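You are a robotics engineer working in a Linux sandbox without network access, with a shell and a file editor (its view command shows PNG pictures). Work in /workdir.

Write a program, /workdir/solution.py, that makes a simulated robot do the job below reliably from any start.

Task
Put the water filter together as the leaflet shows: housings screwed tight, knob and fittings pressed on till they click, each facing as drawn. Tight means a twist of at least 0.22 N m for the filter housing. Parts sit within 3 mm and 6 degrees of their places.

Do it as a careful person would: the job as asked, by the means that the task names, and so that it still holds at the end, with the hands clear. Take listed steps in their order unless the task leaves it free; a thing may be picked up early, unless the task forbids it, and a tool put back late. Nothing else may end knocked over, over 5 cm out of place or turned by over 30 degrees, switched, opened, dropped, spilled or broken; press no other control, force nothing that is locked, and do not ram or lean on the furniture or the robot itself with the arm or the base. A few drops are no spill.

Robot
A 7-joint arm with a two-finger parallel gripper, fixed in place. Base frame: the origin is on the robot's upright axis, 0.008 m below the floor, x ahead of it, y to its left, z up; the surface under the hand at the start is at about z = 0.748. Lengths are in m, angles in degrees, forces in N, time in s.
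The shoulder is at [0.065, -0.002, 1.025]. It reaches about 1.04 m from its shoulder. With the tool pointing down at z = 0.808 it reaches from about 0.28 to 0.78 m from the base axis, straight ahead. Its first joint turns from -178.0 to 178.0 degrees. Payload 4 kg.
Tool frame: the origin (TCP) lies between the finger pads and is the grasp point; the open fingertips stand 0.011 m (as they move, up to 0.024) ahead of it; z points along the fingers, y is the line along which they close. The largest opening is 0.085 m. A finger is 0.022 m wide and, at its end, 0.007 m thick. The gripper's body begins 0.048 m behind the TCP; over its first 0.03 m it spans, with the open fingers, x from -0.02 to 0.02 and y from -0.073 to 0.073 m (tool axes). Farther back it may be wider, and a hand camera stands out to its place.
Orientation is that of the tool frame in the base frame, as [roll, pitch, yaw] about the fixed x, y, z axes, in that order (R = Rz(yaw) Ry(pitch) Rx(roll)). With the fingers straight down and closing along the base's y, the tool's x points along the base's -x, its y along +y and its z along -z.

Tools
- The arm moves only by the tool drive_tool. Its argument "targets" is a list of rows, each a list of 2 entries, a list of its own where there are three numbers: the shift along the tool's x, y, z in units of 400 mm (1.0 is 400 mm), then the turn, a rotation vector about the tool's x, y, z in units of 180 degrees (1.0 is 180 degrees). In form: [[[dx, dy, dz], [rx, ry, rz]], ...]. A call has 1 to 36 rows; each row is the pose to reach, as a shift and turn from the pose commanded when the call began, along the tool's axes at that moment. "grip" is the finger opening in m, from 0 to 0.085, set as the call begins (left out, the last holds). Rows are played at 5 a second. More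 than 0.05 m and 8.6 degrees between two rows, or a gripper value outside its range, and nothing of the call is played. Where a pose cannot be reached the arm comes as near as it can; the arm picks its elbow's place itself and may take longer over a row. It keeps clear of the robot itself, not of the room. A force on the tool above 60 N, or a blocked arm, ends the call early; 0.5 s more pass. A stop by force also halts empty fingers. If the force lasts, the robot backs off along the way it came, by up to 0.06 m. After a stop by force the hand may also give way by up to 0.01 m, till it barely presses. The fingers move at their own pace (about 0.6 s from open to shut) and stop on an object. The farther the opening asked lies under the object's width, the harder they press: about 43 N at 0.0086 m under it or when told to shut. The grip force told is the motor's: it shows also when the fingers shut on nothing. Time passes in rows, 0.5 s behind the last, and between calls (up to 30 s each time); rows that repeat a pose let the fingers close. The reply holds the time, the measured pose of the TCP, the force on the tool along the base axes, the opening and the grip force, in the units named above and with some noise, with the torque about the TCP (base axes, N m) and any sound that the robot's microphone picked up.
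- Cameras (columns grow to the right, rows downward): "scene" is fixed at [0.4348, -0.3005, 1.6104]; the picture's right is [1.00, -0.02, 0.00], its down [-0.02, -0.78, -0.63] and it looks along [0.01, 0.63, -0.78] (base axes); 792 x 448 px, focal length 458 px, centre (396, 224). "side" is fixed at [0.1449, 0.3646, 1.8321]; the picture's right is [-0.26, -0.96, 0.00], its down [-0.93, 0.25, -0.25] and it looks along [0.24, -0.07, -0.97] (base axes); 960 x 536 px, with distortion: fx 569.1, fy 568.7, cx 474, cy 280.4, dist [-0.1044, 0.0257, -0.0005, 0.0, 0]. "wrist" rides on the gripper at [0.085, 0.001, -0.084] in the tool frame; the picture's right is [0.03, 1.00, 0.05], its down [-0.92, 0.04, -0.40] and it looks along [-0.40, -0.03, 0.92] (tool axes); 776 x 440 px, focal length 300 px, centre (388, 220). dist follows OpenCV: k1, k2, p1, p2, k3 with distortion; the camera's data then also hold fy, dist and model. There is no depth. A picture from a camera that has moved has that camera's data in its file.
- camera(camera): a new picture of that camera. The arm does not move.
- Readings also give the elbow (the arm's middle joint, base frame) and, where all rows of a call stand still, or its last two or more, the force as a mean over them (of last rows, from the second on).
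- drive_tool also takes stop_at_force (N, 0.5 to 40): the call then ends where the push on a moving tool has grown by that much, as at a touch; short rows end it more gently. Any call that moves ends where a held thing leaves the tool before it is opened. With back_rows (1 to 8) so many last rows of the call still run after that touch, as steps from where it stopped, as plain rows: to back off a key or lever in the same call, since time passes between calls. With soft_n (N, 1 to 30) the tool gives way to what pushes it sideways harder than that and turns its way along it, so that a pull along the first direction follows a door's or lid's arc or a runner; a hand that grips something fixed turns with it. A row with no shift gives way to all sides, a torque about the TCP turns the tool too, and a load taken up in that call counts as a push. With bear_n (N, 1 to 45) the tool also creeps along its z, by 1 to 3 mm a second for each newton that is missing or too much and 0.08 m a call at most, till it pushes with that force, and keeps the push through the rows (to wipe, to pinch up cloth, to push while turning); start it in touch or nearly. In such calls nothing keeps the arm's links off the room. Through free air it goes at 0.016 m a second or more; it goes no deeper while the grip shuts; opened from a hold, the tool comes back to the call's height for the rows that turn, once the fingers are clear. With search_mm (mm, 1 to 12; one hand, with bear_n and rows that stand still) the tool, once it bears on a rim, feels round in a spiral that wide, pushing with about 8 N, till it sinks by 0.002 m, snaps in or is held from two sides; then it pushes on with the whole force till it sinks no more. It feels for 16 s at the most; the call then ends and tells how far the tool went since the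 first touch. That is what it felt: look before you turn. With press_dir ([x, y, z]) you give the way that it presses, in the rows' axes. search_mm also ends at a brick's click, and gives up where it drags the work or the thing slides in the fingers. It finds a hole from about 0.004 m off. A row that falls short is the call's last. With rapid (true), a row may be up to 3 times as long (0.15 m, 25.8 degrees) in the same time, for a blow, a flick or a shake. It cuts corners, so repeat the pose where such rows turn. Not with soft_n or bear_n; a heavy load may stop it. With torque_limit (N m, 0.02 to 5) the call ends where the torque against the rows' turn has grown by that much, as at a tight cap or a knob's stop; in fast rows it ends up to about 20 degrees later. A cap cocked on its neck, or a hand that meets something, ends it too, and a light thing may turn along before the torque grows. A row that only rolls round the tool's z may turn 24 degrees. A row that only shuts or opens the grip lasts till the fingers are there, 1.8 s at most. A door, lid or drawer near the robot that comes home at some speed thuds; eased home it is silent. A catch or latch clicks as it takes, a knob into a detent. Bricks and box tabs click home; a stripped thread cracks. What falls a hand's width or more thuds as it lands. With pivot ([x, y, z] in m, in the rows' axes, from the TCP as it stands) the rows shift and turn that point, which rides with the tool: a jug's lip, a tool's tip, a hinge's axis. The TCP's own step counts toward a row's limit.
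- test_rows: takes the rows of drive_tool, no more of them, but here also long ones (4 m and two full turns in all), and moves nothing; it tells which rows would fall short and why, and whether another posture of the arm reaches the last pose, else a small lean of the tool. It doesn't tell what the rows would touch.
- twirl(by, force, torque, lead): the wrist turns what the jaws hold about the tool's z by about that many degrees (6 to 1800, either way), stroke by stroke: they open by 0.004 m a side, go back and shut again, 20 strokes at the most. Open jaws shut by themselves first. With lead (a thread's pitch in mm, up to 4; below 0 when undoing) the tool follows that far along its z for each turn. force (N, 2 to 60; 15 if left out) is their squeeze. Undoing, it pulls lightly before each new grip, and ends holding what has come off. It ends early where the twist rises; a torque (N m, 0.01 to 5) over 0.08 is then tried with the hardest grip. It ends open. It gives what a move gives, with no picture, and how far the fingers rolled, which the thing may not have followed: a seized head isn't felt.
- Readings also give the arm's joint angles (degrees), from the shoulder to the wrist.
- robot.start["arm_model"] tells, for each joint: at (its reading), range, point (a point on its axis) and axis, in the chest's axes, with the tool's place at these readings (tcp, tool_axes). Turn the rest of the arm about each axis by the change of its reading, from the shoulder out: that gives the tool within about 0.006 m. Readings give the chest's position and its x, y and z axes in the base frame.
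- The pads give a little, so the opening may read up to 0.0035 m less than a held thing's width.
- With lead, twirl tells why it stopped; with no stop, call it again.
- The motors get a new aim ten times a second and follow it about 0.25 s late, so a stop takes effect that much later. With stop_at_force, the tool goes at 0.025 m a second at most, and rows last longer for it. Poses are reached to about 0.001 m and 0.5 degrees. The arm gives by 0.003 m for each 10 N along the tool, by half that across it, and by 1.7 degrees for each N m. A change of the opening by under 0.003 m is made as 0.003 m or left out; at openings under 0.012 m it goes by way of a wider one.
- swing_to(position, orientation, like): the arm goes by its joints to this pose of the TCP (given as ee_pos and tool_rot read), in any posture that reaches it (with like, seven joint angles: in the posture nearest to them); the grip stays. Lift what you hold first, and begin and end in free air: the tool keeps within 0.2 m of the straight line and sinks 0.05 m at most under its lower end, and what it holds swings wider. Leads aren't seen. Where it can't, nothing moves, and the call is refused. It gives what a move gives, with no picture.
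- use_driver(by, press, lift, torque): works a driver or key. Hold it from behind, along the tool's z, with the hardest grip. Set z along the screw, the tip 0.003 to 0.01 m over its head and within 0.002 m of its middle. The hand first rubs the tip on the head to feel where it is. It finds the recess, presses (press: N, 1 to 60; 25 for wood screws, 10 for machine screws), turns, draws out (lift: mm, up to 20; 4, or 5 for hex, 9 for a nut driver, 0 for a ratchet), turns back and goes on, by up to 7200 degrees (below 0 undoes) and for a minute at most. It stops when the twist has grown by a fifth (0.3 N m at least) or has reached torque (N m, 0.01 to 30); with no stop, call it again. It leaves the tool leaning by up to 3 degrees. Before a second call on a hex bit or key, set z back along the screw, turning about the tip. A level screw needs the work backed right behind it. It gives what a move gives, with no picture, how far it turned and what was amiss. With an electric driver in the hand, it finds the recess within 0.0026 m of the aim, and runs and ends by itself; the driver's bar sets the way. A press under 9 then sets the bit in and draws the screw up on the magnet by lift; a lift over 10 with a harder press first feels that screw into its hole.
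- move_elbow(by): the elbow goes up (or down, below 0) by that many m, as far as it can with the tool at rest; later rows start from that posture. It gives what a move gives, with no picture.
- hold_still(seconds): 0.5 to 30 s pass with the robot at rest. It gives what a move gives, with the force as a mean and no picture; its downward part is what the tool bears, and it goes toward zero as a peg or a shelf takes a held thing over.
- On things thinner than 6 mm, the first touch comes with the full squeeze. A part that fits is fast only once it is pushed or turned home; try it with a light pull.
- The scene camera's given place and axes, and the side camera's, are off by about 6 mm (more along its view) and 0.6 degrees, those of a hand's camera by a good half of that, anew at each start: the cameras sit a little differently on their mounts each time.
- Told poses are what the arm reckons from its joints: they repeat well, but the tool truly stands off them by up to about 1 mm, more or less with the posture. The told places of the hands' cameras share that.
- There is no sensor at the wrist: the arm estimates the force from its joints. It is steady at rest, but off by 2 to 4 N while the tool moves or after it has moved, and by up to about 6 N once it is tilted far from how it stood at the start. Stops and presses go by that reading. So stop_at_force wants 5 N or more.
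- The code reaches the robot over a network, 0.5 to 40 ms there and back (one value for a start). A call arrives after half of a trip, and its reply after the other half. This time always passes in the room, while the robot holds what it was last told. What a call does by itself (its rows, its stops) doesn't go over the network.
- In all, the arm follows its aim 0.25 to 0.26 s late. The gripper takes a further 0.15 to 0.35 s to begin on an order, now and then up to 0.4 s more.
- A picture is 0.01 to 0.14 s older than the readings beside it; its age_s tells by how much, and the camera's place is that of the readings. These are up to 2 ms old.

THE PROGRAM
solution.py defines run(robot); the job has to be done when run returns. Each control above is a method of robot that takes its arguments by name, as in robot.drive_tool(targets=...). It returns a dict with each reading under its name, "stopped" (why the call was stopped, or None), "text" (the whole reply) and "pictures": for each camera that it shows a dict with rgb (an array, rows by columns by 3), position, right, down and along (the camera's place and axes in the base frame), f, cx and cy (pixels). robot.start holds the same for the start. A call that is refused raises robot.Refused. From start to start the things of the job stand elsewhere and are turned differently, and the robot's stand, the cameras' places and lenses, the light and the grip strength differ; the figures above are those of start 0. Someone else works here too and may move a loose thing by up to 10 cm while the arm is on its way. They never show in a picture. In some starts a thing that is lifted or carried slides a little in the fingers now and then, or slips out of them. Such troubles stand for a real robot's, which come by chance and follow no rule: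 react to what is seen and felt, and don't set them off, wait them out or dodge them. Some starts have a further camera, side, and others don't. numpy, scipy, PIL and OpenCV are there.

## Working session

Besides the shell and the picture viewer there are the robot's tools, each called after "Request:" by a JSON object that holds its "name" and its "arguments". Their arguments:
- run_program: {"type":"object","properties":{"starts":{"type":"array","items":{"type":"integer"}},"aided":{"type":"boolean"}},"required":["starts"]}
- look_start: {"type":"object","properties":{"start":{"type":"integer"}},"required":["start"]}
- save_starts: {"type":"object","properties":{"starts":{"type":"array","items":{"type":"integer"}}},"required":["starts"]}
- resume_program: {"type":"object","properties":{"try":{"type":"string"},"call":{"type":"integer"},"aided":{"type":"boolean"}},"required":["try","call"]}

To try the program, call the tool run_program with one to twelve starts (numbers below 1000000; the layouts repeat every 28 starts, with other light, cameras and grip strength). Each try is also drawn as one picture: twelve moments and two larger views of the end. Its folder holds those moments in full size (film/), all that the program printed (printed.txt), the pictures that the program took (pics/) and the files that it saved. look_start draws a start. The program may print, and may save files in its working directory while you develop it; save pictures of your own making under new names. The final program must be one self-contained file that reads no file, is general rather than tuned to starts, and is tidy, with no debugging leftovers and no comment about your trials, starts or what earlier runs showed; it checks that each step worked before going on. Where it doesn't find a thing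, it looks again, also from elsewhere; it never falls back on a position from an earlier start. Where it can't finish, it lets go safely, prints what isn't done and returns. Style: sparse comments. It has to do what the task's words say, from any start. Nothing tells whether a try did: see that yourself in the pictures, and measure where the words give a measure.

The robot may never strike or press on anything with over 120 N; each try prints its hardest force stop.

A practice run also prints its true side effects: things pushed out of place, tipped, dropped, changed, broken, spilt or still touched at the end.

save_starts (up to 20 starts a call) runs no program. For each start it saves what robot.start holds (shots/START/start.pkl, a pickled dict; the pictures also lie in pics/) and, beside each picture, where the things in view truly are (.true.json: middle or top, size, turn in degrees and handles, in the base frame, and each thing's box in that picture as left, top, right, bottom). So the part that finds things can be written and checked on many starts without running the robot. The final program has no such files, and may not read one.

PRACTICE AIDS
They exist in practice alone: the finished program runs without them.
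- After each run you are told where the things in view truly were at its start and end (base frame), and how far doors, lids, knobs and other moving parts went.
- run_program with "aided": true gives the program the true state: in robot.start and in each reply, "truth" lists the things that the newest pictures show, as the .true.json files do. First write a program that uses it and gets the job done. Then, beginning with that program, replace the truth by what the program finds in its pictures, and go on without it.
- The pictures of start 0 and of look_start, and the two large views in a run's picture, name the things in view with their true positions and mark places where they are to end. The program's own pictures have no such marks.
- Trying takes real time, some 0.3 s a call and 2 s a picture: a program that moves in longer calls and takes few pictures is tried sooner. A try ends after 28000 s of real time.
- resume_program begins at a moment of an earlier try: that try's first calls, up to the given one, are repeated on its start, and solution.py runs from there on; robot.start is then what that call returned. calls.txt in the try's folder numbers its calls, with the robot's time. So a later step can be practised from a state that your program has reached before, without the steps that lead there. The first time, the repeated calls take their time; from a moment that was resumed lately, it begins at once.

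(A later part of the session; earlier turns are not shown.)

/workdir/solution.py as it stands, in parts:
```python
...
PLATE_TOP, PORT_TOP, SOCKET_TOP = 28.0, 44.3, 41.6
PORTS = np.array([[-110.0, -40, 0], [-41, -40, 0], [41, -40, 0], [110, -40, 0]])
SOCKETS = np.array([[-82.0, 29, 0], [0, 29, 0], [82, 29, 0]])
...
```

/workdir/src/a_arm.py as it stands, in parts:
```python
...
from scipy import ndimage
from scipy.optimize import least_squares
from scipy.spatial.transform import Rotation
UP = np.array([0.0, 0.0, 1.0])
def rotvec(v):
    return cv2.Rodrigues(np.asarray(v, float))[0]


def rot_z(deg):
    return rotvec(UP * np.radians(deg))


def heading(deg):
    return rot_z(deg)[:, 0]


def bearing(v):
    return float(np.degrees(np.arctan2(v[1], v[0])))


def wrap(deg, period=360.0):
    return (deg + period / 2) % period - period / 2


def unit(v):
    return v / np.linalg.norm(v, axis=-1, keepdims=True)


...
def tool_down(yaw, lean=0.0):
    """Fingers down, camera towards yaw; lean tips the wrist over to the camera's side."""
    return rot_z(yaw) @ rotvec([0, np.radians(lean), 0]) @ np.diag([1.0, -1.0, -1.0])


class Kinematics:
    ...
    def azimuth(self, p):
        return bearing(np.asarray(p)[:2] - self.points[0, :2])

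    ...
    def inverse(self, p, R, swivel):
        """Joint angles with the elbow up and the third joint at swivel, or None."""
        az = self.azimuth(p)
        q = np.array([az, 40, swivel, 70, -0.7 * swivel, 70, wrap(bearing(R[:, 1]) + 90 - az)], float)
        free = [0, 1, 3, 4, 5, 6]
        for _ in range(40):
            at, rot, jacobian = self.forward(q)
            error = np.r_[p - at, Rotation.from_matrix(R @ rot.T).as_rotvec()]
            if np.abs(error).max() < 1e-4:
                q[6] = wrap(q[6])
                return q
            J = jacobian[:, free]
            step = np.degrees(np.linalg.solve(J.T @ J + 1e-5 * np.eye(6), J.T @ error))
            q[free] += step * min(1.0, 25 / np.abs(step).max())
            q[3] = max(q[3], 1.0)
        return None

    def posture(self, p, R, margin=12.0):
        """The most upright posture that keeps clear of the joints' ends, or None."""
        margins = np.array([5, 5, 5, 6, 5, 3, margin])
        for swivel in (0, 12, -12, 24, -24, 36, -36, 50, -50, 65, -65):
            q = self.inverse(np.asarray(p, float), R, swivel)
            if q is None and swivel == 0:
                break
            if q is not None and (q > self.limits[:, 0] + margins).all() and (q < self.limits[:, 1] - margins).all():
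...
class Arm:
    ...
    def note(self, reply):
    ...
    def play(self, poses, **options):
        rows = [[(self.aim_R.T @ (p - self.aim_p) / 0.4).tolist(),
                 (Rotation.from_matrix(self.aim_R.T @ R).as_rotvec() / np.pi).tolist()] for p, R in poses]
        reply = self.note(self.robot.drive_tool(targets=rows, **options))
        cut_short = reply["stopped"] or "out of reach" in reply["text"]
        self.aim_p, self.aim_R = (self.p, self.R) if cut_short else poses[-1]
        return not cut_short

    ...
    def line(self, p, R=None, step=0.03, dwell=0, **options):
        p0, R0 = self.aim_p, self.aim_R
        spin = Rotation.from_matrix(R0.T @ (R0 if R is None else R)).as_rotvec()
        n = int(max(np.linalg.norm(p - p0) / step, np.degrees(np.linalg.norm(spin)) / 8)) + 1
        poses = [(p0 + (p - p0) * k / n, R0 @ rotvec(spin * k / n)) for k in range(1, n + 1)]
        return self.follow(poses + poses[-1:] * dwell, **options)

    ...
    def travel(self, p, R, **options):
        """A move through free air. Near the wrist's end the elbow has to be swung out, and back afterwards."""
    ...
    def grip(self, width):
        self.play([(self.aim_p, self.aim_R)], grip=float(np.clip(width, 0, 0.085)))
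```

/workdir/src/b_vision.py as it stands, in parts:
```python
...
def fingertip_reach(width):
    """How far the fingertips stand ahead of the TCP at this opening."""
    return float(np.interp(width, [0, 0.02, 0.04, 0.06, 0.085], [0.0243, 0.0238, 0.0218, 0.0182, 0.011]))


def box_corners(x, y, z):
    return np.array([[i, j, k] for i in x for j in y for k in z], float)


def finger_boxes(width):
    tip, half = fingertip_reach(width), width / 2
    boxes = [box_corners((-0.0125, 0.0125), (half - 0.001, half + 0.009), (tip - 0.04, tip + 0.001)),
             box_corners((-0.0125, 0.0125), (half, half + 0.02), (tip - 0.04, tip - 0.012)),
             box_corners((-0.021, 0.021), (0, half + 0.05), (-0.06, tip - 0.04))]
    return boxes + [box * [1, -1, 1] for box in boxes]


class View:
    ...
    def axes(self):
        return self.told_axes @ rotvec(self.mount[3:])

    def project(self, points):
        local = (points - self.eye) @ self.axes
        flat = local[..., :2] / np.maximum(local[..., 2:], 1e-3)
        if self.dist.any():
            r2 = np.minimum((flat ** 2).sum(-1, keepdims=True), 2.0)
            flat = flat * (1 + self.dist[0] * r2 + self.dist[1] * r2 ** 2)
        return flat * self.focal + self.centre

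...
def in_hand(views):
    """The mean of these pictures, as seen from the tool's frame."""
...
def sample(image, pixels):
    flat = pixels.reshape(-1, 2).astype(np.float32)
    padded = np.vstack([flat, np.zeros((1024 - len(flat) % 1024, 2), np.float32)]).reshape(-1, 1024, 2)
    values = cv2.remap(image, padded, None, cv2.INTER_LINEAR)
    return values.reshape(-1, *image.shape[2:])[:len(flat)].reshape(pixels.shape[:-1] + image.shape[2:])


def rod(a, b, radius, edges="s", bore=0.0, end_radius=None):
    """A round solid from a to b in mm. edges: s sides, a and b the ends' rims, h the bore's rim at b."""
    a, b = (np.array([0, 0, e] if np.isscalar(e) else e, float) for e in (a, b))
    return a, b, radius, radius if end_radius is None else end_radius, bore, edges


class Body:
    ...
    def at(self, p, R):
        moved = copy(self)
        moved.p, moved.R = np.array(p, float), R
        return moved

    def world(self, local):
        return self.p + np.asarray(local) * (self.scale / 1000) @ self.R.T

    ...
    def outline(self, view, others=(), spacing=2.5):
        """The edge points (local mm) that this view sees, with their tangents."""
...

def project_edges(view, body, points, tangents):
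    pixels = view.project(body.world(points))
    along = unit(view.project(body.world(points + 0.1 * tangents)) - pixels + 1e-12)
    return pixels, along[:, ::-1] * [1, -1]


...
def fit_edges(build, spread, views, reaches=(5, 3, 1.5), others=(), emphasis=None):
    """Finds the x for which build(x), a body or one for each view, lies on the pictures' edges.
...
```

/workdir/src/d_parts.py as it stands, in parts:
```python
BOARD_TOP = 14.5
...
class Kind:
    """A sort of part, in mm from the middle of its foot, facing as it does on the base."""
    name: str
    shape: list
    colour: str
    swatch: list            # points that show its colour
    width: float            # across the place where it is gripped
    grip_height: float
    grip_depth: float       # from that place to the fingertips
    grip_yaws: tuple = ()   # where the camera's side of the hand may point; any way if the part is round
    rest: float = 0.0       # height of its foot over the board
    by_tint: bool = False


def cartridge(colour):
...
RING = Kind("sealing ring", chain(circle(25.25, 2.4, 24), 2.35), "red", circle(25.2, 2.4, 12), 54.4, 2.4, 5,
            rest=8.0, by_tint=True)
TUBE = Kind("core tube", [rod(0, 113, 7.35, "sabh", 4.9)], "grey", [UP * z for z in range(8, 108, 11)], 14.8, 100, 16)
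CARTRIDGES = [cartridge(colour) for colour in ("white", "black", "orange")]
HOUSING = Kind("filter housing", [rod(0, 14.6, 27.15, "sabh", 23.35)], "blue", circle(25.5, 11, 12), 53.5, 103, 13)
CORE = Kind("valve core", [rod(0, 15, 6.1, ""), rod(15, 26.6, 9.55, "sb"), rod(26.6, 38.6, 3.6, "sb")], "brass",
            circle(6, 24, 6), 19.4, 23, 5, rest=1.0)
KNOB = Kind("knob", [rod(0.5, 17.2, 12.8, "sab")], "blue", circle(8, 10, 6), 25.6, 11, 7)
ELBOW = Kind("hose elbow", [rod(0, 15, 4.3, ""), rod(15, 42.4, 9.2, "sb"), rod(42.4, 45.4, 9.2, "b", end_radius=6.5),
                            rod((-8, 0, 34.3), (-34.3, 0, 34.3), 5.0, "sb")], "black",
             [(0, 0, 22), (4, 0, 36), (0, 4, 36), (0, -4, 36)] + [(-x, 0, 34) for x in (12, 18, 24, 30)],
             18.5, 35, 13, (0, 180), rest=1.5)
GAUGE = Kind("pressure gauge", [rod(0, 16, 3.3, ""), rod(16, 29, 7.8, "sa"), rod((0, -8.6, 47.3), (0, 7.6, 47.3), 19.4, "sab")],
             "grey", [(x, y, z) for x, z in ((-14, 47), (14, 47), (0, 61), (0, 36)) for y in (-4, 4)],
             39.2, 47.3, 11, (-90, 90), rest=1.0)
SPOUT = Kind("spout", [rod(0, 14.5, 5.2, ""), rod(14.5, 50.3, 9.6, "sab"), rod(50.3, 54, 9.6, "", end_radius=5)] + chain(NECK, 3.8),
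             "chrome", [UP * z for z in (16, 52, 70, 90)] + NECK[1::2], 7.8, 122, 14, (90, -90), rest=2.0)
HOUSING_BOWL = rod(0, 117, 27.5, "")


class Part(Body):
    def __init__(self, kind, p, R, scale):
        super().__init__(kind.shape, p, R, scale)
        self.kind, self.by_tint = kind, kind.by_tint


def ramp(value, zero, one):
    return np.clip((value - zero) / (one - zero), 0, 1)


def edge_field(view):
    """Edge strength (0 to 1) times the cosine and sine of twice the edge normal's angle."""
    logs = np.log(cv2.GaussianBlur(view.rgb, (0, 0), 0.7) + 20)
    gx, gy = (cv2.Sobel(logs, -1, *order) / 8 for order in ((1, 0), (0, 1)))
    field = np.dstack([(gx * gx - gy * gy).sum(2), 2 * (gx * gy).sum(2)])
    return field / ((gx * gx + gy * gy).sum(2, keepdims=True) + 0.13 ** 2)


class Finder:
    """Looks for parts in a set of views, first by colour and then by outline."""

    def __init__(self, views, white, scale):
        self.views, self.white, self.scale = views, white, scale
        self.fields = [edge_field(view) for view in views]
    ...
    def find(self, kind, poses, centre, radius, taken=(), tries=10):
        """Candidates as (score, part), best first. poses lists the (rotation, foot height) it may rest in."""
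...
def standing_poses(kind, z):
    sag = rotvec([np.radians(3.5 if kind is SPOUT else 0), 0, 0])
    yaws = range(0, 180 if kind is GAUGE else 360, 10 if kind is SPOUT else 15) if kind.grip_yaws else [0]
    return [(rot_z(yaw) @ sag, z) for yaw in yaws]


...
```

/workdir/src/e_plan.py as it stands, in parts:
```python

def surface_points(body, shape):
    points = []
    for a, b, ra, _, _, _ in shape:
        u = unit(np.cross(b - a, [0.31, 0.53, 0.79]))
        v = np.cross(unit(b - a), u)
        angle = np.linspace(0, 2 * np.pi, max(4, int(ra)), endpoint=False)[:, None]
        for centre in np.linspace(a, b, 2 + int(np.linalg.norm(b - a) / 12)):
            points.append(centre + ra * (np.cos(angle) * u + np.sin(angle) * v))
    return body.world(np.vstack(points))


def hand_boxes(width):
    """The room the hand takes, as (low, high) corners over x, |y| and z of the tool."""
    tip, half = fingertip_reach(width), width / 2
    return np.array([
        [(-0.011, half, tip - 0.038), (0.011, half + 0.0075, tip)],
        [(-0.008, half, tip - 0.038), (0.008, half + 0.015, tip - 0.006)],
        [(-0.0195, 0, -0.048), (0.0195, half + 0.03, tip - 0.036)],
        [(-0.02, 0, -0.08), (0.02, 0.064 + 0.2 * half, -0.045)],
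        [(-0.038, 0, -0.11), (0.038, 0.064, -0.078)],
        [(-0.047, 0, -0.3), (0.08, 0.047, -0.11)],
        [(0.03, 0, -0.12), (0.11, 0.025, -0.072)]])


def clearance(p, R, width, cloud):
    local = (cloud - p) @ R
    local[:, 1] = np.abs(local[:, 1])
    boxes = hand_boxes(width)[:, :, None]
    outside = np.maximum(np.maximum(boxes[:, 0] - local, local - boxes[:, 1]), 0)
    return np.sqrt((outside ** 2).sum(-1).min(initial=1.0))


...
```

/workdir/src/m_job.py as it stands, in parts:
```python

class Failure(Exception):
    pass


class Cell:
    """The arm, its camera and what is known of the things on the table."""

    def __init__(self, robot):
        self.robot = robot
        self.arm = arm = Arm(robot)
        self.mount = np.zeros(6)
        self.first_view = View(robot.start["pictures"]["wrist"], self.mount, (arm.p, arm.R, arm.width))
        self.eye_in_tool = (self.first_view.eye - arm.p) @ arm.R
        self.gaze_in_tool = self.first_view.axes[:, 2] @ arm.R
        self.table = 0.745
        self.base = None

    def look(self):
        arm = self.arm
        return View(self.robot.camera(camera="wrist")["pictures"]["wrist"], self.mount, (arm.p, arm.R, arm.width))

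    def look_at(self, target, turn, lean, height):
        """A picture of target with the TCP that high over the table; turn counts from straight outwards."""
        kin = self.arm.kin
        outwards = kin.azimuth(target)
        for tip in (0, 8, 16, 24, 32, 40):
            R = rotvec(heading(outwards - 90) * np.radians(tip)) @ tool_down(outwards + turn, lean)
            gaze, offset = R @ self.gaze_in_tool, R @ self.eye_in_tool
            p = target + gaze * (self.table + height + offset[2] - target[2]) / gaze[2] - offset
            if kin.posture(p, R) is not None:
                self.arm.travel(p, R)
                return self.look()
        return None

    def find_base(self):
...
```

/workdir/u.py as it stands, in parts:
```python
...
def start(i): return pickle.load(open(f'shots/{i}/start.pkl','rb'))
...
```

View /workdir/v/z.png

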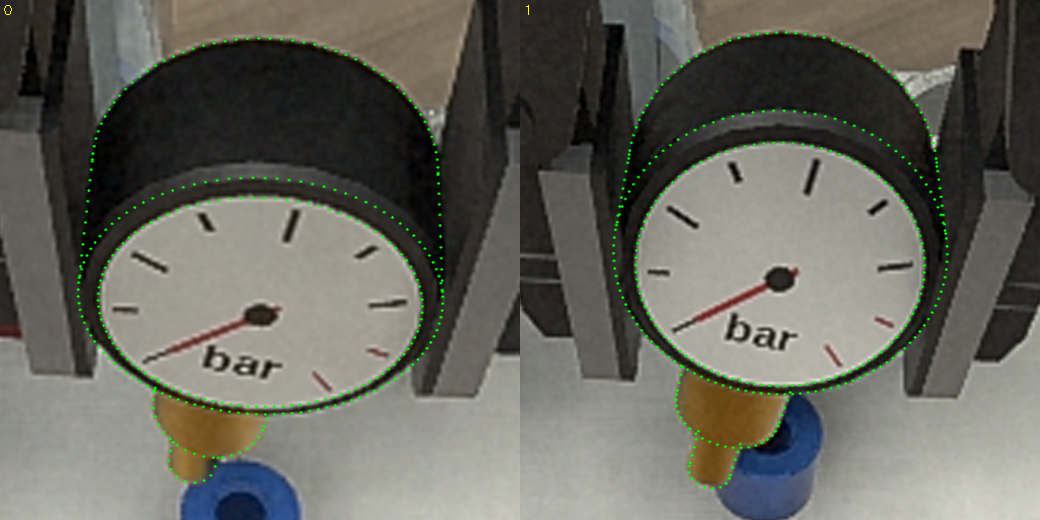

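```bash
cd /workdir && python - <<'E'
import re
def sub(f,a,b):
    s=open(f).read(); assert s.count(a)==1,(f,a,s.count(a)); open(f,'w').write(s.replace(a,b))
sub('src/a_arm.py','from scipy.optimize import least_squares','from scipy.optimize import differential_evolution, least_squares')
sub('src/a_arm.py','''                return q
        return None


class Arm:''','''                return q
        return None

    def within_reach(self, p, R, pivot):
        """The pose, tipped about pivot towards the robot as far as it takes to reach it."""
        for tip in range(0, 45, 4):
            turn = rotvec(heading(self.azimuth(p) - 90) * np.radians(tip))
            pose = pivot + turn @ (p - pivot), turn @ R
            if self.posture(*pose) is not None:
                return pose
        return p, R


class Arm:''')
sub('src/d_parts.py','''GAUGE = Kind("pressure gauge", [rod(0, 16, 3.3, ""), rod(16, 29, 7.8, "sa"), rod((0, -8.6, 47.3), (0, 7.6, 47.3), 19.4, "sab")],
             "grey", [(x, y, z) for x, z in ((-14, 47), (14, 47), (0, 61), (0, 36)) for y in (-4, 4)],
             39.2, 47.3, 11, (-90, 90), rest=1.0)''','''GAUGE = Kind("pressure gauge", [rod(0, 15, 3.35, "sa"), rod(15, 29, 7.8, "sa"), rod((0, -8, 46.5), (0, 8, 46.5), 19.4, "sab"),
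                                rod((0, -8, 46.5), (0, -9.5, 46.5), 16.8, "b")],
             "grey", [(x, y, z) for x, z in ((-14, 47), (14, 47), (0, 61), (0, 36)) for y in (-4, 4)],
             39.2, 46.5, 11, (-90,), rest=1.0, grip_axis=(0, 1, 0))''')
sub('src/d_parts.py','''    by_tint: bool = False
''','''    by_tint: bool = False
    grip_axis: tuple = (0, 0, 1)
''')
sub('src/d_parts.py','rod(0, 15, 6.1, "")','rod(0, 15, 6.1, "sa")')
sub('src/d_parts.py','rod(0, 15, 4.3, "")','rod(0, 15, 4.3, "sa")')
sub('src/d_parts.py','''        self.kind, self.by_tint = kind, kind.by_tint
''','''        self.kind, self.by_tint = kind, kind.by_tint
        self.width = kind.width * scale / 1000

    @property
    def grip_point(self):
        return self.world(UP * self.kind.grip_height)

    @property
    def skin(self):
        return surface_points(self, [HOUSING_BOWL] if self.kind is HOUSING else self.shape)

    def turned(self, turn, pivot, shift=0.0):
        return self.at(pivot + turn @ (self.p - pivot) + shift, turn @ self.R)

    def seen_from(self, p, R):
        return self.at((self.p - p) @ R, R.T @ self.R)

    def carried_to(self, p, R):
        return self.at(p + R @ self.p, R @ self.R)
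''')
s=open('src/d_parts.py').read()
s+='''

def face_forward(gauge, views):
    """The gauge's outline is alike from both sides; its white dial tells them apart."""
    def dial_brightness(part):
        points = part.world([(x, -9.5, 46.5 + z) for x in (-8, 0, 8) for z in (-4, 5)])
        total = 0.0
        for view in views:
            pixels = view.project(points)
            facing = max(0.0, unit(points[2] - view.eye) @ part.R[:, 1] - 0.1)
            contrast = np.log((sample(view.rgb, pixels).min(1) + 8) / (np.median(view.rgb[::8, ::8]) + 8))
            total += facing * (contrast * sample(view.clear, pixels)).mean()
        return total

    return max(gauge, gauge.at(gauge.p, gauge.R @ rot_z(180)), key=dial_brightness)


def fit_part(part, views, others=(), reaches=(5, 3, 1.5)):
    tilt = 0.02 if part.kind.rest else 0.004
    spread = [0.003, 0.003, 0.0007, tilt, tilt, 0.06 if part.kind.grip_yaws else 1e-6]
    return fit_edges(lambda x: part.at(part.p + x[:3], part.R @ rotvec(x[3:])), spread, views, reaches, others)


class Fingers:
    """What the fingers hide, in the tool's frame."""

    def __init__(self, width):
        self.boxes = finger_boxes(width + 0.004)

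    def contains(self, points, margin):
        return np.any([((points > box[0]) & (points < box[-1])).all(-1)
                       for box in np.sort(self.boxes, axis=1)], axis=0)


def fit_held(held, view):
    """Where the part sits in the fingers: it can shift and pivot between the pads and roll about its gripped axis."""
    picture, fingers = in_hand([view]), [Fingers(view.hand[2])]
    field = cv2.GaussianBlur(edge_field(picture), (0, 0), 1.5)
    points, tangents = held.outline(picture, fingers)
    nx, ny = project_edges(picture, held, points, tangents)[1].T
    pivot, axis = held.grip_point, held.R @ held.kind.grip_axis
    limits = np.array([0.008, 0.012, 0.3, 0.3 if held.kind.grip_yaws else 1e-6])

    def motion(x):
        x = np.atleast_2d(x.T) * limits
        turn = Rotation.from_rotvec(x[:, 2:3] * [0, 1, 0]) * Rotation.from_rotvec(x[:, 3:] * axis)
        return turn.as_matrix(), x[:, [0, 0, 1]] * [1, 0, 1]

    def misfit(x):
        turn, shift = motion(x)
        moved = (held.world(points) - pivot) @ turn.transpose(0, 2, 1) + (pivot + shift)[:, None]
        match = (sample(field, picture.project(moved)) * np.c_[nx * nx - ny * ny, 2 * nx * ny]).sum(2).mean(1)
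        return -match * (1 - 0.1 * np.abs(x).sum(0))

    def polish(start):
        def build(x):
            return start.turned(rotvec(x[3:6] + axis * x[6]), start.grip_point, x[:3])
        return fit_edges(build, [1e-3, 2e-4, 3e-4, 0.004, 0.015, 0.004, limits[3] / 6], [picture], (3, 2, 1.5), fingers)

    best = differential_evolution(misfit, [(-1, 1)] * 4, popsize=40, maxiter=50, x0=np.zeros(4), seed=0,
                                  vectorized=True, updating="deferred", polish=False)
    (turn,), (shift,) = motion(best.x)
    near, far = polish(held), polish(held.turned(turn, pivot, shift))
    log('     held', rel(near[0], held), round(near[1], 2), rel(far[0], held), round(far[1], 2))
    return far if far[1] > near[1] + 0.04 else near
'''
open('src/d_parts.py','w').write(s)

s=open('src/e_plan.py').read()
i=s.index('def surface_points'); j=s.index('def hand_boxes')
sp=s[i:j]
sub('src/b_vision.py','def project_edges',sp+'def project_edges')
s=s[:i]+s[j:s.index('def clearance')]+'''def clearance(p, R, width, cloud, floor):
    """The hand's distance from the nearest point of the cloud; 0 where it reaches under the floor."""
    boxes = hand_boxes(width)
    corners = np.vstack([box_corners(*box.T) for box in boxes])
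    if p[2] + min((corners @ R[2]).min(), (corners * [1, -1, 1] @ R[2]).min()) < floor:
        return 0.0
    local = (cloud - p) @ R
    local[:, 1] = np.abs(local[:, 1])
    outside = np.maximum(np.maximum(boxes[:, None, 0] - local, local - boxes[:, None, 1]), 0)
    return np.sqrt((outside ** 2).sum(-1).min(initial=1.0))


def grasp_pose(part, yaw, lean, roll=0.0):
    """The TCP's pose on a part; the angles are in the part's axes."""
    R = part.R @ tool_down(yaw, lean) @ rotvec([np.radians(roll), 0, 0])
    corner = 0.011 * abs(np.sin(np.radians(lean)))
    return part.grip_point - R[:, 2] * (fingertip_reach(part.width) - part.kind.grip_depth / 1000 + corner / 2), R


def as_gripped(part, p, R):
    """The part in the tool's frame, once the pads have centred and squared it."""
    held = part.seen_from(p, R)
    axis = held.R @ held.kind.grip_axis
    return held.turned(rotvec(np.cross(axis, unit(axis * [1, 0, 1]))), held.grip_point, held.grip_point * [0, -1, 0])


def tool_pose(held, foot, facing):
    R = facing @ held.R.T
    return foot - R @ held.p, R


def roomiest(kin, options, width, cloud, floor):
    """Of the options (cost, p, R, label), the one within reach that leaves the hand most room: (cost, label)."""
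    cloud = cloud[np.linalg.norm((cloud - options[0][1])[:, :2], axis=1) < 0.25]
    rated = []
    for cost, p, R, label in options:
        gap = min(clearance(p + UP * z, R, width, cloud, floor) for z in (0, 0.05))
        if gap > 0.0005:
            rated.append((cost + 8 * ramp(gap, 0.014, 0) ** 2, p, R, label))
    best = np.inf, None
    for cost, p, R, label in sorted(rated, key=lambda option: option[0]):
        if cost >= best[0]:
            break
        q = kin.posture(p + UP * 0.025, R)
        if q is not None:
            cost += 0.3 * ramp(abs(q[6]), 60, 160) + 0.7 * bool(q[2]) + ramp(q[3], 30, 8)
            best = min(best, (cost, label), key=lambda option: option[0])
    return best
'''
open('src/e_plan.py','w').write(s)

sub('src/m_job.py','''class Failure(Exception):
    pass
''','''class Failure(Exception):
    """The job can't go on."""


class Mishap(Exception):
    """This attempt at a step went wrong."""
''')
sub('src/m_job.py','''        self.base = None
''','''        self.base = None
        self.white = np.ones(3)
        self.loose = []
        self.fitted = []    # in the base's frame

    @property
    def mounted(self):
        return [part.carried_to(self.base.p, self.base.R) for part in self.fitted]

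    def cloud(self, without=None):
        parts = [part.skin for part in self.loose + self.mounted if part is not without]
        return np.vstack(parts + [surface_points(self.base, self.base.shape)])

    def blocking(self, body):
        """The parts that may stand between the camera and this body."""
        return [part for part in self.loose + self.mounted
                if part is not body and part.kind is not RING and np.linalg.norm(part.p - body.p) < 0.15]
''')
s=open('src/m_job.py').read()
s+='''
    def scan(self, centre, twist=0):
        views = [self.look_at(centre, turn + twist, lean, 0.27) for turn, lean in ((-90, -5), (0, -18), (80, -5), (140, 0))]
        return Finder([view for view in views if view], self.white, self.base.scale)

    def survey(self, centres, kinds, radius=0.24):
        """Looks round these places for the parts that are still to be found."""
        finders = [(self.scan(centre), centre) for centre in centres]
        for kind in SEARCH_ORDER:
            wanted = kinds.count(kind) - sum(part.kind is kind for part in self.loose)
            if wanted <= 0:
                continue
            poses = standing_poses(kind, self.base.world(UP * (BOARD_TOP + kind.rest))[2])
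            taken = [(self.base.world([x, 0, 0]), 0.09) for x in (-85, 0, 85)]
            taken += [(part.p, (part.width + kind.width / 1000) / 2 + 0.003) for part in self.loose]
            found = [(*hit, finder) for finder, centre in finders for hit in finder.find(kind, poses, centre, radius, taken)]
            found.sort(key=lambda hit: -hit[0])
            log(' ', kind.name, [round(hit[0], 2) for hit in found[:wanted + 2]])
            for score, part, finder in found:
                if wanted and score > 0.12 and all(np.linalg.norm(part.p - other.p) > 0.02 for other in self.loose):
                    part = face_forward(part, finder.views) if kind is GAUGE else part
                    part, quality = fit_part(part, finder.views, self.blocking(part), (3, 2, 1.5))
                    log('    ', show(part), round(quality, 2))
                    self.loose.append(part)
                    wanted -= 1
'''
open('src/m_job.py','w').write(s)
sub('src/d_parts.py','HOUSING_BOWL = rod(0, 117, 27.5, "")','''HOUSING_BOWL = rod(0, 117, 27.5, "")
SEARCH_ORDER = [HOUSING, RING, *CARTRIDGES[::-1], KNOB, CORE, TUBE, SPOUT, ELBOW, GAUGE]''')
E
cat > src/n_steps.py <<'E'


@dataclass(eq=False)
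class Step:
    """Heights are those of the part's foot, in the base's mm."""
    kind: Kind
    at: np.ndarray
    mouth: float    # where it meets what takes it
    seat: float
    finish: str = "set"
    lean: float = 0.0


STEPS = ([Step(RING, at, SOCKET_TOP, PLATE_TOP) for at in SOCKETS]
         + [Step(TUBE, at, 41.5, 27.5) for at in SOCKETS]
         + [Step(kind, at, 141.5, 27.5) for kind, at in zip(CARTRIDGES, SOCKETS)]
         + [Step(HOUSING, at, SOCKET_TOP, 32, "screw") for at in SOCKETS]
         + [Step(CORE, PORTS[2], PORT_TOP, 29), Step(KNOB, PORTS[2], 68, 56.5, "click"),
            Step(ELBOW, PORTS[0], PORT_TOP, 29, "click", lean=24), Step(GAUGE, PORTS[1], PORT_TOP, 29, "click", lean=8),
            Step(SPOUT, PORTS[3], PORT_TOP, 29, "click")])
LEANS = (0, 8, -8, 16, -16, 24, -24, 32, -32, 40, -40)
FREE_HEIGHT = 0.24


class Job:
    def __init__(self, robot):
        self.robot = robot
        self.cell = Cell(robot)
        self.arm, self.kin = self.cell.arm, self.cell.arm.kin
        self.todo = list(STEPS)
        self.held = None
        self.spin = 0.0

    def goal(self, step, z, held=None, spin=None):
        """The TCP's pose that has the held part's foot at height z over its seat."""
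        base = self.cell.base
        return tool_pose(held or self.held, base.world(step.at + UP * z), base.R @ rot_z(self.spin if spin is None else spin))

    @property
    def carried(self):
        return self.held.carried_to(self.arm.p, self.arm.R)

    @property
    def foot_height(self):
        return self.cell.base.local(self.carried.p)[2]

    def plan_seating(self, step, held):
        spins = [0] if step.kind.grip_yaws else bearing(held.R.T @ [0, 1, 0]) * -1 + np.arange(0, 360, 10)
        options = [(0.0, *self.goal(step, step.seat, held, spin), spin) for spin in spins]
        floor = self.cell.base.world(UP * (PLATE_TOP - 6))[2]
        return roomiest(self.kin, options, held.width + 0.008, self.cell.cloud(), floor)

    def plan(self, step, part):
        """The (cost, angles) of the grasp that serves best both to take the part and to seat it."""
        cloud, floor = self.cell.cloud(part), part.skin[:, 2].min() - part.kind.rest / 1000
        yaws = part.kind.grip_yaws or range(0, 360, 10)
        rolls = (0, 5, -5, 10, -10) if part.kind.grip_yaws else (0,)
        best = np.inf, None
        for lean in sorted(LEANS, key=lambda lean: abs(lean - step.lean)):
            cost = abs(lean - step.lean) / (2 if step.finish == "screw" else 14)
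            if cost < best[0]:
                options = [(abs(roll) / 3, *grasp_pose(part, yaw, lean, roll), (yaw, lean, roll)) for yaw in yaws for roll in rolls]
                for group in [[option] for option in options] if part.kind.grip_yaws else [options]:
                    taking, angles = roomiest(self.kin, group, part.width + 0.012, cloud, floor)
                    if cost + taking < best[0]:
                        seating, _ = self.plan_seating(step, as_gripped(part, *grasp_pose(part, *angles)))
                        best = min(best, (cost + taking + seating, angles), key=lambda option: option[0])
        return best

    def must(self, went_through, trouble):
        if not went_through:
            say(self.arm, trouble)
            raise Mishap(trouble)

    def rise(self, z, pivot=None):
        p, R = self.arm.aim_p, self.arm.aim_R
        lift = UP * max(0.0, z - p[2])
        return self.arm.line(*self.kin.within_reach(p + lift, R, (p if pivot is None else pivot) + lift))

    def fetch(self, step):
        cell, arm = self.cell, self.arm
        plans = [(*self.plan(step, part), part) for part in cell.loose if part.kind is step.kind]
        if not plans:
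            raise Failure(f"no {step.kind.name} was found")
        cost, angles, part = min(plans, key=lambda plan: plan[0])
        log('   plan', round(cost, 2), angles, show(part))
        if angles is None:
            raise Failure(f"the {step.kind.name} can't be gripped where it is")
        others = cell.blocking(part)
        cell.loose.remove(part)
        p, R = grasp_pose(part, *angles)
        hover = part.skin[:, 2].max() + 0.04 - p[2]
        for height, move in ((cell.table + FREE_HEIGHT - p[2], arm.travel), (hover, arm.line)):
            p, R = grasp_pose(part, *angles)
            self.must(move(*self.kin.within_reach(p + UP * height, R, p + UP * height), grip=part.width + 0.012), "the way to it was blocked")
            view = cell.look()
            seen, quality = fit_part(part, [view], others)
            log('   look', view.tag, rel(seen, part), round(quality, 2))
            if quality < 0.5:
                raise Mishap("it has been moved")
            part = seen
        p, R = grasp_pose(part, *angles)
        self.must(arm.line(p + UP * 0.025, R, stop_at_force=10) and arm.line(p, stop_at_force=8), "the fingers met something")
        arm.grip(part.width - RING_SQUEEZE if part.kind is RING else 0)
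        say(arm, '   grip')
        self.must(abs(arm.width - part.width) < 0.004, "the grip missed it")
        self.held = as_gripped(part, arm.p, arm.R)
        self.must(arm.line(arm.aim_p + part.R[:, 2] * 0.022, step=0.006), "it didn't come up")

    def carry(self, step):
        cell, arm = self.cell, self.arm
        _, self.spin = self.plan_seating(step, self.held)
        top = max(cell.cloud()[:, 2].max() + 0.02, cell.base.world(UP * (step.mouth + 20))[2])
        self.must(self.rise(arm.p[2] + top - self.carried.skin[:, 2].min(), self.carried.p), "it slipped from the fingers")
        z = cell.base.local(UP * top)[2]
        self.must(arm.travel(*self.goal(step, z)), "it slipped from the fingers")
        self.align(step)

    def align(self, step):
        """Finds the part in the fingers and the base in one picture; gives how far the aim has changed."""
        cell, base = self.cell, self.cell.base
        before = base.local(self.carried.p)
        view = cell.look()
        held, quality = fit_held(self.held, view)
        if quality > 0.4:
            self.held = held
        seen, quality = fit_edges(lambda x: base.at(base.p + [x[0], x[1], 0], rot_z(x[2]) @ base.R), [0.003, 0.003, 1], [view],
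                                  (4, 2.5, 1.5), cell.blocking(base) + [self.carried])
        log('   base', view.tag, rel(seen, base), round(quality, 2), self.arm.q[[2, 6]])
        if quality > 0.4:
            cell.base = seen
        return np.linalg.norm(cell.base.local(self.carried.p) - before)

    def seat(self, step):
        arm = self.arm
        rest = step.mouth - 1.5 if step.finish == "screw" else step.seat
        arm.line(*self.goal(step, self.foot_height))
        for attempt in range(4):
            for _ in range(3):
                self.must(arm.line(*self.goal(step, step.mouth + 7), step=0.015, dwell=1), "it met something on its way down")
                if self.align(step) < 1.2:
                    break
            arm.line(*self.goal(step, step.mouth + 3))
            arm.line(*self.goal(step, rest - 1), step=0.002, stop_at_force=6)
            say(arm, '   down %.1f' % self.foot_height)
            if self.foot_height > rest + 4 and attempt:
                arm.play([(arm.aim_p, arm.aim_R)] * 4, bear_n=9, search_mm=3, press_dir=(-UP @ arm.aim_R).tolist())
                arm.aim_p, arm.aim_R = arm.p, arm.R
                say(arm, '   search %.1f' % self.foot_height)
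                arm.line(arm.p - UP * (self.foot_height - rest + 1) / 1000, step=0.002, stop_at_force=6)
                say(arm, '   down %.1f' % self.foot_height)
            if self.foot_height < rest + 4:
                return
        raise Failure(f"the {step.kind.name} doesn't go on")

    def press_home(self, step):
        arm = self.arm
        while arm.force[2] < 42 and self.foot_height > step.seat - 3:
            arm.line(arm.aim_p - UP * 0.003, step=0.002, dwell=1)
            if "snap" in arm.reply["text"]:
                break
        say(arm, '   press %.1f' % self.foot_height)
        arm.line(arm.p, step=0.004)

    def screw_tight(self, step):
        arm = self.arm
        for _ in range(3):
            arm.note(self.robot.twirl(by=1440, force=30, torque=0.4, lead=2.7))
            arm.aim_p, arm.aim_R = arm.p, arm.R
            say(arm, '   twirl %.1f' % self.foot_height)
            if "torque asked for" in arm.reply["text"]:
                return

    def let_go(self, step):
        arm, cell = self.arm, self.cell
        part, self.held = self.held, None
        arm.grip(part.width + 0.009)
        self.rise(arm.p[2] + 0.05)
        base = cell.base
        part = part.at(base.world(step.at + UP * step.seat), base.R)
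        view = cell.look()
        seen, quality = fit_edges(lambda x: part.at(part.p + x[:3], rotvec(x[3:]) @ part.R), [4e-4, 4e-4, 0.003, 0.02, 0.02, 0.06 if part.kind.grip_yaws else 1e-6], [view], (5, 3, 1.5), cell.blocking(part))
        log('   check', view.tag, rel(seen, part), round(quality, 2)); tru(cell, part)
        cell.fitted.append(part.seen_from(base.p, base.R))
        self.rise(cell.table + FREE_HEIGHT)

    def run(self):
        cell = self.cell
        cell.find_base()
        self.rise(cell.table + 0.27)
        beside = [rot_z(side) @ cell.base.p * [1.15, 1.15, 1] + UP * 0.03 for side in (-30, 30)]
        cell.survey(beside, [step.kind for step in self.todo])
        while self.todo:
            step = self.todo[0]
            log(step.kind.name, self.arm.reply['t'], 'call', calls(self))
            for _ in range(3):
                known = list(cell.loose)
                try:
                    self.fetch(step)
                    self.carry(step)
                    self.seat(step)
                    break
                except Mishap as trouble:
                    log('  MISHAP', trouble)
                    print(step.kind.name, trouble)
                    if self.held:
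                        cell.look(); self.arm.grip(0.085); self.rise(cell.table + 0.27); cell.scan(np.r_[self.arm.p[:2], cell.table]); return
                    self.arm.grip(self.arm.width + 0.01)
                    self.rise(cell.table + 0.27)
                    self.arm.grip(0.085)
                    cell.survey([part.p for part in known if part not in cell.loose], [step.kind for step in self.todo], 0.15)
            else:
                raise Failure('no luck')
            if step.finish == "click":
                self.press_home(step)
            elif step.finish == "screw":
                self.screw_tight(step)
            self.let_go(step)
            self.todo.pop(0)


RING_SQUEEZE = 0.002


def run(robot):
    job = Job(robot)
    try:
        job.run()
    except Failure as trouble:
        print(trouble)
E
cat > src/x_dbg.py <<'E'

import pickle, time
_N = [0]
np.set_printoptions(suppress=True, legacy='1.25')
def log(*a):
    with open('log.txt', 'a') as f: print(*a, file=f)
def say(a, tag=''):
    r = a.reply
    skip = ('t:', 'ee_pos', 'tool_rot', 'force:', 'torque:', 'grip_width', 'finger_force', 'joint angles', 'elbow', 'chest', 'joints allow', 'mean force')
    extra = [l[:150] for l in r['text'].split('\n') if not l.startswith(skip)]
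    log(tag, 'e', *((a.p - a.aim_p) * 1000).round(1), 'F', *r['force'], 'w', round(r['grip_width'] * 1000, 1), r['finger_force'], *extra)
def rel(a, b):
    return '%.1f,%.1f,%.1f/%.1f,%.1f,%.1f' % (*((a.p - b.p) * 1000), *Rotation.from_matrix(a.R @ b.R.T).as_rotvec(degrees=True))
def show(p):
    return '(%.0f,%.0f,%.1f y%d t%.1f)' % (*(p.p * 1000), bearing(p.R[:, 0]), np.degrees(np.arccos(min(1, p.R[2, 2]))))
def tru(c, part):
    n = {'white cartridge': 'white se', 'black cartridge': 'black ca', 'orange cartridge': 'orange c'}.get(part.kind.name, part.kind.name[:8])
    l = [t for t in _T[0] if t['name'][:8] == n]
    if l:
        t = min(l, key=lambda t: np.linalg.norm(np.array(t['centre'][:2]) - part.p[:2]))
        log('   truth', c.base.local(np.array(t['centre'])).round(1)[:2], 'yaw', round(wrap(t['yaw'] - bearing(c.base.R[:, 0])), 1), 'tilt', t['tilt'], ((np.array(t['foot_top_z']) - c.table) * 1000 / c.base.scale).round(1))
_T = [[]]; _C = [0]
def calls(job):
    with open('state%d.pkl' % _C[0], 'wb') as f:
        pack = lambda l: [(p.kind.name, p.p, p.R) for p in l]; c = job.cell
        pickle.dump(dict(mount=c.mount, base=(c.base.p, c.base.R, c.base.scale), white=c.white, loose=pack(c.loose), fitted=pack(c.fitted), todo=len(job.todo)), f)
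    return _C[0]
class Counting:
    def __init__(s, robot): s.r = robot; s.start = robot.start; s.Refused = robot.Refused
    def __getattr__(s, name):
        def call(**k):
            _C[0] += 1; out = getattr(s.r, name)(**k); _T[0] = out.get('truth') or _T[0]; return out
        return call
_run = run
def run(robot): _run(Counting(robot))
_look = Cell.look
def look(self):
    v = _look(self); _N[0] += 1
    with open('hands.pkl', 'ab') as f: pickle.dump((v.hand, self.mount.copy(), self.base and (self.base.p, self.base.R, self.base.scale)), f)
    v.tag = _N[0]
    return v
Cell.look = look
E
cat mk.sh; echo 'cat src/[a-x]_*.py $1 > solution.py' > mk.sh; sh mk.sh; python -c "import solution"
```

```text
cat src/[a-x]_*.py $1 > solution.py
```

Request:
{"name": "run_program", "arguments": {"starts": [1], "aided": true}}

```text
start 1: the program ran to its end; ended at 359 s after 198 calls; force stops 0; side effects: wf cartridge0 is still touched; picture: runs/008_start1/film.png
truly, at the start (base frame, m): filter base middle [0.426, 0.369, 0.768], turned -65.0 degrees; sealing ring middle [0.312, 0.759, 0.77], turned -146.0 degrees; core tube middle [0.203, 0.686, 0.819], turned -102.0 degrees; white sediment cartridge middle [0.187, 0.55, 0.813], turned 148.0 degrees; sealing ring middle [0.361, 0.687, 0.77], turned -133.0 degrees; core tube middle [0.239, 0.619, 0.819], turned 176.0 degrees; black carbon cartridge middle [0.231, 0.494, 0.813], turned 46.0 degrees; sealing ring middle [0.403, 0.615, 0.77], turned -163.0 degrees; core tube middle [0.298, 0.569, 0.819], turned -37.0 degrees; orange ceramic cartridge middle [0.136, 0.625, 0.813], turned 130.0 degrees; valve core middle [0.666, 0.141, 0.782], turned 30.0 degrees; filter housing middle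 [0.528, 0.177, 0.82], turned 151.0 degrees; filter housing middle [0.554, 0.066, 0.82], turned 31.0 degrees; filter housing middle [0.617, 0.016, 0.82], turned -75.0 degrees; hose elbow middle [0.624, 0.213, 0.785], turned -155.0 degrees; pressure gauge middle [0.712, 0.269, 0.794], turned -125.0 degrees
truly, at the end (base frame, m): filter base middle [0.426, 0.369, 0.768], turned -65.0 degrees; sealing ring middle [0.312, 0.759, 0.77], turned -146.0 degrees; core tube middle [0.489, 0.304, 0.833], turned -96.0 degrees; white sediment cartridge middle [0.417, 0.457, 0.846], turned -57.0 degrees; sealing ring middle [0.362, 0.686, 0.77], turned -131.0 degrees; core tube middle [0.452, 0.381, 0.833], turned -180.0 degrees; black carbon cartridge middle [0.231, 0.494, 0.813], turned 46.0 degrees; sealing ring middle [0.403, 0.615, 0.77], turned -164.0 degrees; core tube middle [0.417, 0.457, 0.833], turned -34.0 degrees; orange ceramic cartridge middle [0.136, 0.625, 0.813], turned 130.0 degrees; valve core middle [0.666, 0.141, 0.782], turned 30.0 degrees; filter housing middle [0.528, 0.177, 0.82], turned 151.0 degrees; filter housing middle [0.554, 0.066, 0.82], turned 31.0 degrees; filter housing middle [0.617, 0.016, 0.82], turned -75.0 degrees; hose elbow middle [0.624, 0.213, 0.785], turned -155.0 degrees; pressure gauge middle [0.712, 0.269, 0.794], turned -125.0 degrees
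the white cartridge doesn't go on
```

```bash
cd /workdir && cut -c1-170 runs/008_start1/log.txt
```

```text
base [0.4244 0.3686 0.7456] -65.11 1.0302 0.83 [-1.3  0.3 -3.4  0.2 -3.4  0.4]
  filter housing [0.31, 0.31, 0.23, 0.03, 0.03]
     (527,178,760.4 y0 t0.0) 0.81
     (553,66,760.3 y0 t0.0) 0.81
     (617,17,760.7 y0 t0.0) 0.7
  sealing ring [0.45, 0.45, 0.44, 0.04, 0.04]
     (312,758,767.9 y0 t0.3) 0.94
     (402,614,768.1 y0 t0.8) 0.93
     (360,686,767.9 y0 t0.4) 0.95
  orange cartridge [0.18, 0.03, 0.02]
     (136,624,760.1 y0 t0.1) 0.91
  black cartridge [0.59, 0.1, 0.09]
     (231,493,760.3 y0 t0.1) 0.85
  white cartridge [0.42, 0.15, 0.07]
     (187,550,760.9 y0 t0.1) 0.76
  knob [0.64, 0.03, 0.02]
     (746,189,760.5 y0 t0.1) 0.9
  valve core [0.41]
     (665,141,761.8 y0 t0.3) 0.75
  core tube [0.48, 0.45, 0.43, 0.19, 0.13]
     (203,685,760.9 y0 t0.1) 0.86
     (297,568,760.8 y0 t0.2) 0.92
     (238,618,760.6 y0 t0.1) 0.84
  spout [0.16, 0.09, 0.09]
     (726,83,762.8 y-61 t3.0) 0.64
  hose elbow [0.46, 0.17, 0.15]
     (612,208,762.3 y-154 t1.0) 0.86
  pressure gauge [0.41, 0.11, 0.1]
     (711,269,761.7 y-124 t0.4) 0.67
sealing ring 64.0 call 38
   plan 1.21 (70, 0, 0) (402,614,768.1 y0 t0.8)
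   look 15 0.4,0.6,-0.3/0.6,-0.6,0.0 0.96
   look 16 0.4,0.7,0.8/-0.6,0.5,-0.0 0.74
   grip e -0.3 0.7 3.3 F -0.8 2.5 0.9 w 54.9 1.8
     held -0.1,0.0,0.0/0.0,-0.0,0.0 0.02 7.5,-0.1,5.8/0.0,-0.0,-0.0 0.08
   base 17 -0.2,0.4,0.0/0.0,0.0,0.1 0.85 [11.6 38.1]
     held 0.0,0.0,0.0/-0.0,0.0,-0.0 0.0 0.4,-0.0,8.2/0.0,10.5,0.0 0.0
   base 18 0.9,0.4,0.0/0.0,0.0,0.2 0.8 [10.8 40.3]
   down 27.9 e 0.3 -0.2 0.9 F -2.4 1.6 0.0 w 54.3 0.5
   check 19 -0.0,-0.0,0.0/-0.0,0.0,0.0 0.0
   truth [-224.7   82.4] yaw -99.2 tilt 0 [21.7 26.6]
sealing ring 104.5 call 58
   plan 1.72 (60, -8, 0) (360,686,767.9 y0 t0.4)
   look 20 0.2,0.7,0.1/0.1,-0.0,-0.0 0.98
   look 21 0.2,-0.2,-0.4/-0.7,0.1,0.0 0.81
   grip e 3.0 -0.5 4.2 F 2.5 -0.6 4.9 w 55.3 2.8
     held -0.3,0.0,-0.0/0.0,-0.0,-0.0 0.01 7.8,0.2,-11.8/-0.0,15.4,0.0 0.06
   base 22 -0.5,-0.7,0.0/0.0,0.0,-0.2 0.79 [-11.2  41.7]
     held 0.0,0.0,0.0/0.0,-0.0,0.0 0.0 -0.3,0.0,6.4/0.0,13.6,0.0 0.0
   base 23 0.5,0.3,0.0/0.0,0.0,-0.1 0.76 [-10.6  41.6]
   down 27.7 e -0.0 0.3 0.7 F -0.6 1.7 0.7 w 54.3 0.1
   check 24 0.0,0.0,0.0/0.0,0.0,0.0 0.0
   truth [-225.4   81.4] yaw -99.0 tilt 0 [21.7 26.6]
sealing ring 132.9 call 79
   plan 2.38 (70, -16, 0) (312,758,767.9 y0 t0.3)
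   look 25 -0.1,0.4,0.2/-0.2,-0.1,0.0 0.99
   look 26 -0.2,-0.1,0.3/-0.8,0.3,0.0 0.8
   grip e 2.7 -0.2 4.0 F 1.3 2.1 3.5 w 55.3 2.6
     held 0.0,0.0,0.0/-0.0,0.0,-0.0 0.02 7.4,-0.1,7.9/0.0,-6.7,0.0 0.05
   base 27 -0.4,-0.6,0.0/0.0,0.0,-0.0 0.85 [2.4 0.9]
     held -0.0,-0.0,0.0/0.0,-0.0,-0.0 0.0 -4.5,-0.0,6.5/0.0,0.2,-0.0 0.0
   base 28 0.7,0.2,0.0/0.0,0.0,0.1 0.84 [1.2 1.3]
   down 28.5 e 0.6 0.2 1.6 F -1.1 2.7 2.2 w 53.2 0.0
   check 29 0.0,-0.0,0.0/-0.0,-0.0,0.0 0.0
   truth [-225.9   81.5] yaw -99.0 tilt 0 [21.7 26.6]
core tube 161.2 call 99
   plan 0.0 (10, 0, 0) (297,568,760.8 y0 t0.2)
   look 30 -0.4,-0.1,0.0/-0.1,0.0,-0.0 0.86
   look 31 0.1,-0.1,-0.2/-0.0,-0.0,0.0 0.83
   grip e -0.2 -0.1 -0.2 F -0.7 1.5 -0.3 w 15.2 40.9
     held 0.1,-0.0,0.1/0.0,0.1,-0.0 0.85 -0.0,-0.0,0.4/0.1,0.0,0.0 0.84
   base 32 -1.2,0.1,0.0/0.0,0.0,-0.0 0.9 [  3.1 -25.8]
     held 0.4,-0.4,-0.0/0.2,0.2,-0.0 0.77 -7.0,-0.4,-0.9/0.2,-5.3,0.0 0.55
   base 33 0.3,0.4,0.0/0.0,0.0,-0.1 0.76 [  4.2 -24.9]
   down 27.9 e -0.1 -0.0 1.5 F -1.9 0.1 1.0 w 15.2 40.8
   check 34 -0.3,0.3,1.2/0.1,0.2,0.0 0.83
   truth [-81.7  28.9] yaw 38.1 tilt 0 [ 27.6 141.1]
core tube 184.6 call 119
   plan 0.0 (20, 0, 0) (238,618,760.6 y0 t0.1)
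   look 35 -0.1,0.1,0.1/0.0,-0.1,0.0 0.91
   look 36 0.0,-0.0,-0.5/-0.1,0.1,-0.0 0.82
   grip e -0.1 0.3 -0.1 F -0.5 3.1 0.0 w 14.4 40.2
     held -0.3,-0.2,0.0/0.2,0.1,-0.0 0.73 -0.3,-0.2,-0.0/0.2,0.1,-0.0 0.71
   base 37 -0.2,-0.5,0.0/0.0,0.0,0.0 0.9 [  5.1 -17.6]
     held 0.6,0.1,-0.0/0.1,0.1,-0.0 0.76 0.7,0.1,-0.0/0.1,0.1,-0.0 0.76
   base 38 0.5,0.2,0.0/0.0,0.0,-0.0 0.7 [  4.1 -17.3]
   down 27.1 e -0.2 -0.1 0.6 F -0.1 0.7 1.9 w 14.4 40.4
   check 39 -0.4,-0.1,1.3/-0.0,0.1,-0.0 0.81
   truth [ 0.3 29. ] yaw -114.9 tilt 0 [ 27.6 141.1]
core tube 208.2 call 139
   plan 0.43 (20, 0, 0) (203,685,760.9 y0 t0.1)
   look 40 -0.1,0.2,-0.0/0.0,-0.1,0.0 0.86
   look 41 -0.2,0.1,-0.4/-0.1,0.1,-0.0 0.85
   grip e -0.0 0.2 1.4 F -0.5 2.9 1.7 w 14.8 40.6
     held -0.6,0.0,0.0/-0.0,0.0,0.0 0.71 -0.6,0.0,0.1/-0.0,0.1,0.0 0.71
   base 42 -0.2,-0.2,0.0/0.0,0.0,-0.0 0.91 [ 5.4 -8.5]
     held 0.1,-0.0,-0.0/0.0,0.1,-0.0 0.75 0.1,-0.0,-0.1/0.0,0.1,-0.0 0.75
   base 43 0.4,-0.2,0.0/0.0,0.0,0.1 0.73 [ 4.4 -8.3]
   down 27.3 e 0.2 0.3 0.9 F -0.4 0.8 3.1 w 14.8 41.3
   check 44 -0.2,-0.0,0.8/-0.1,0.3,-0.0 0.82
   truth [82.9 29.9] yaw -31.0 tilt 0 [ 27.6 141.1]
white cartridge 233.8 call 159
   plan 7.74 (160, 40, 0) (187,550,760.9 y0 t0.1)
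   look 45 -0.3,0.4,1.5/-0.1,-0.3,-0.0 0.89
   look 46 0.6,-0.0,-1.6/0.2,-0.3,0.0 0.74
   grip e -0.4 -0.2 0.8 F -3.5 2.8 1.4 w 35.6 40.5
     held 0.1,0.1,-0.4/-0.1,0.9,0.1 0.81 0.0,0.1,-0.2/-0.1,0.8,0.1 0.81
   base 47 -0.7,1.9,0.0/0.0,0.0,0.6 0.93 [  2.4 -71.4]
     held -0.0,0.2,-0.0/-0.0,0.4,0.0 0.85 -0.0,0.2,0.1/-0.0,0.4,0.0 0.85
   base 48 0.3,0.2,0.0/0.0,0.0,0.2 0.84 [  1.8 -67.7]
   down 46.5 e 0.0 0.0 0.0 F 0.0 1.8 -1.2 w 35.6 40.8 stopped in row 18: the force on the tool changed by as much as was asked; the commanded pose now lies on the row's l
     held 0.2,0.0,0.0/0.0,0.3,-0.0 0.85 0.2,0.0,0.0/0.0,0.3,-0.0 0.85
   base 49 -0.3,-0.2,0.0/0.0,0.0,-0.0 0.82 [  0.6 -67.3]
   down 46.8 e 0.0 0.0 0.0 F -0.5 2.8 0.0 w 35.6 41.5 stopped in row 19: the force on the tool changed by as much as was asked; the commanded pose now lies on the row's l
   search 47.0 e 0.0 0.0 0.0 F -1.9 5.1 8.9 w 35.2 41.3 the tool went since the first touch: [0.0019, -0.0016, 0.0]
   down 46.9 e 0.0 0.0 0.0 F -0.8 3.8 0.2 w 35.2 40.3 stopped in row 4: the force on the tool changed by as much as was asked; the commanded pose now lies on the row's li
     held 1.2,0.2,-0.4/-0.0,0.6,0.0 0.85 1.3,0.2,-0.6/-0.0,0.8,0.0 0.86
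   base 50 0.4,0.3,0.0/0.0,0.0,0.1 0.82 [ -0.9 -68.6]
     held 0.0,0.0,-0.2/0.0,0.1,-0.0 0.87 0.0,0.0,-0.2/0.0,0.1,-0.0 0.87
   base 51 -0.1,-0.0,0.0/0.0,0.0,0.0 0.84 [ -1.1 -68.7]
   down 134.2 e 0.0 0.0 0.0 F 0.5 4.7 1.6 w 35.2 40.6 stopped in row 8: the force on the tool changed by as much as was asked; the commanded pose now lies on the row's li
   search 134.2 e 0.0 0.0 0.0 F 1.2 2.8 8.4 w 35.2 40.9 the tool went since the first touch: [0.0014, -0.0015, -0.0002]
   down 133.4 e 0.0 0.0 0.0 F -0.2 3.3 -0.1 w 35.2 40.6 stopped in row 4: the force on the tool changed by as much as was asked; the commanded pose now lies on the row's 
     held 0.1,-0.3,-0.1/0.0,0.2,-0.0 0.87 0.1,-0.3,-0.1/0.0,0.2,-0.0 0.87
   base 52 0.0,-0.2,0.0/0.0,0.0,-0.1 0.82 [ -2.4 -68.8]
   down 46.4 e 0.0 0.0 0.0 F 0.1 3.4 2.3 w 35.2 40.1 stopped in row 19: the force on the tool changed by as much as was asked; the commanded pose now lies on the row's li
   search 46.2 e 0.0 0.0 0.0 F 0.4 5.5 8.9 w 35.2 41.0 the tool went since the first touch: [0.0014, -0.0014, -0.0002]
   down 46.3 e 0.0 0.0 0.0 F -0.2 5.0 0.4 w 35.2 40.4 stopped in row 4: the force on the tool changed by as much as was asked; the commanded pose now lies on the row's li
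```

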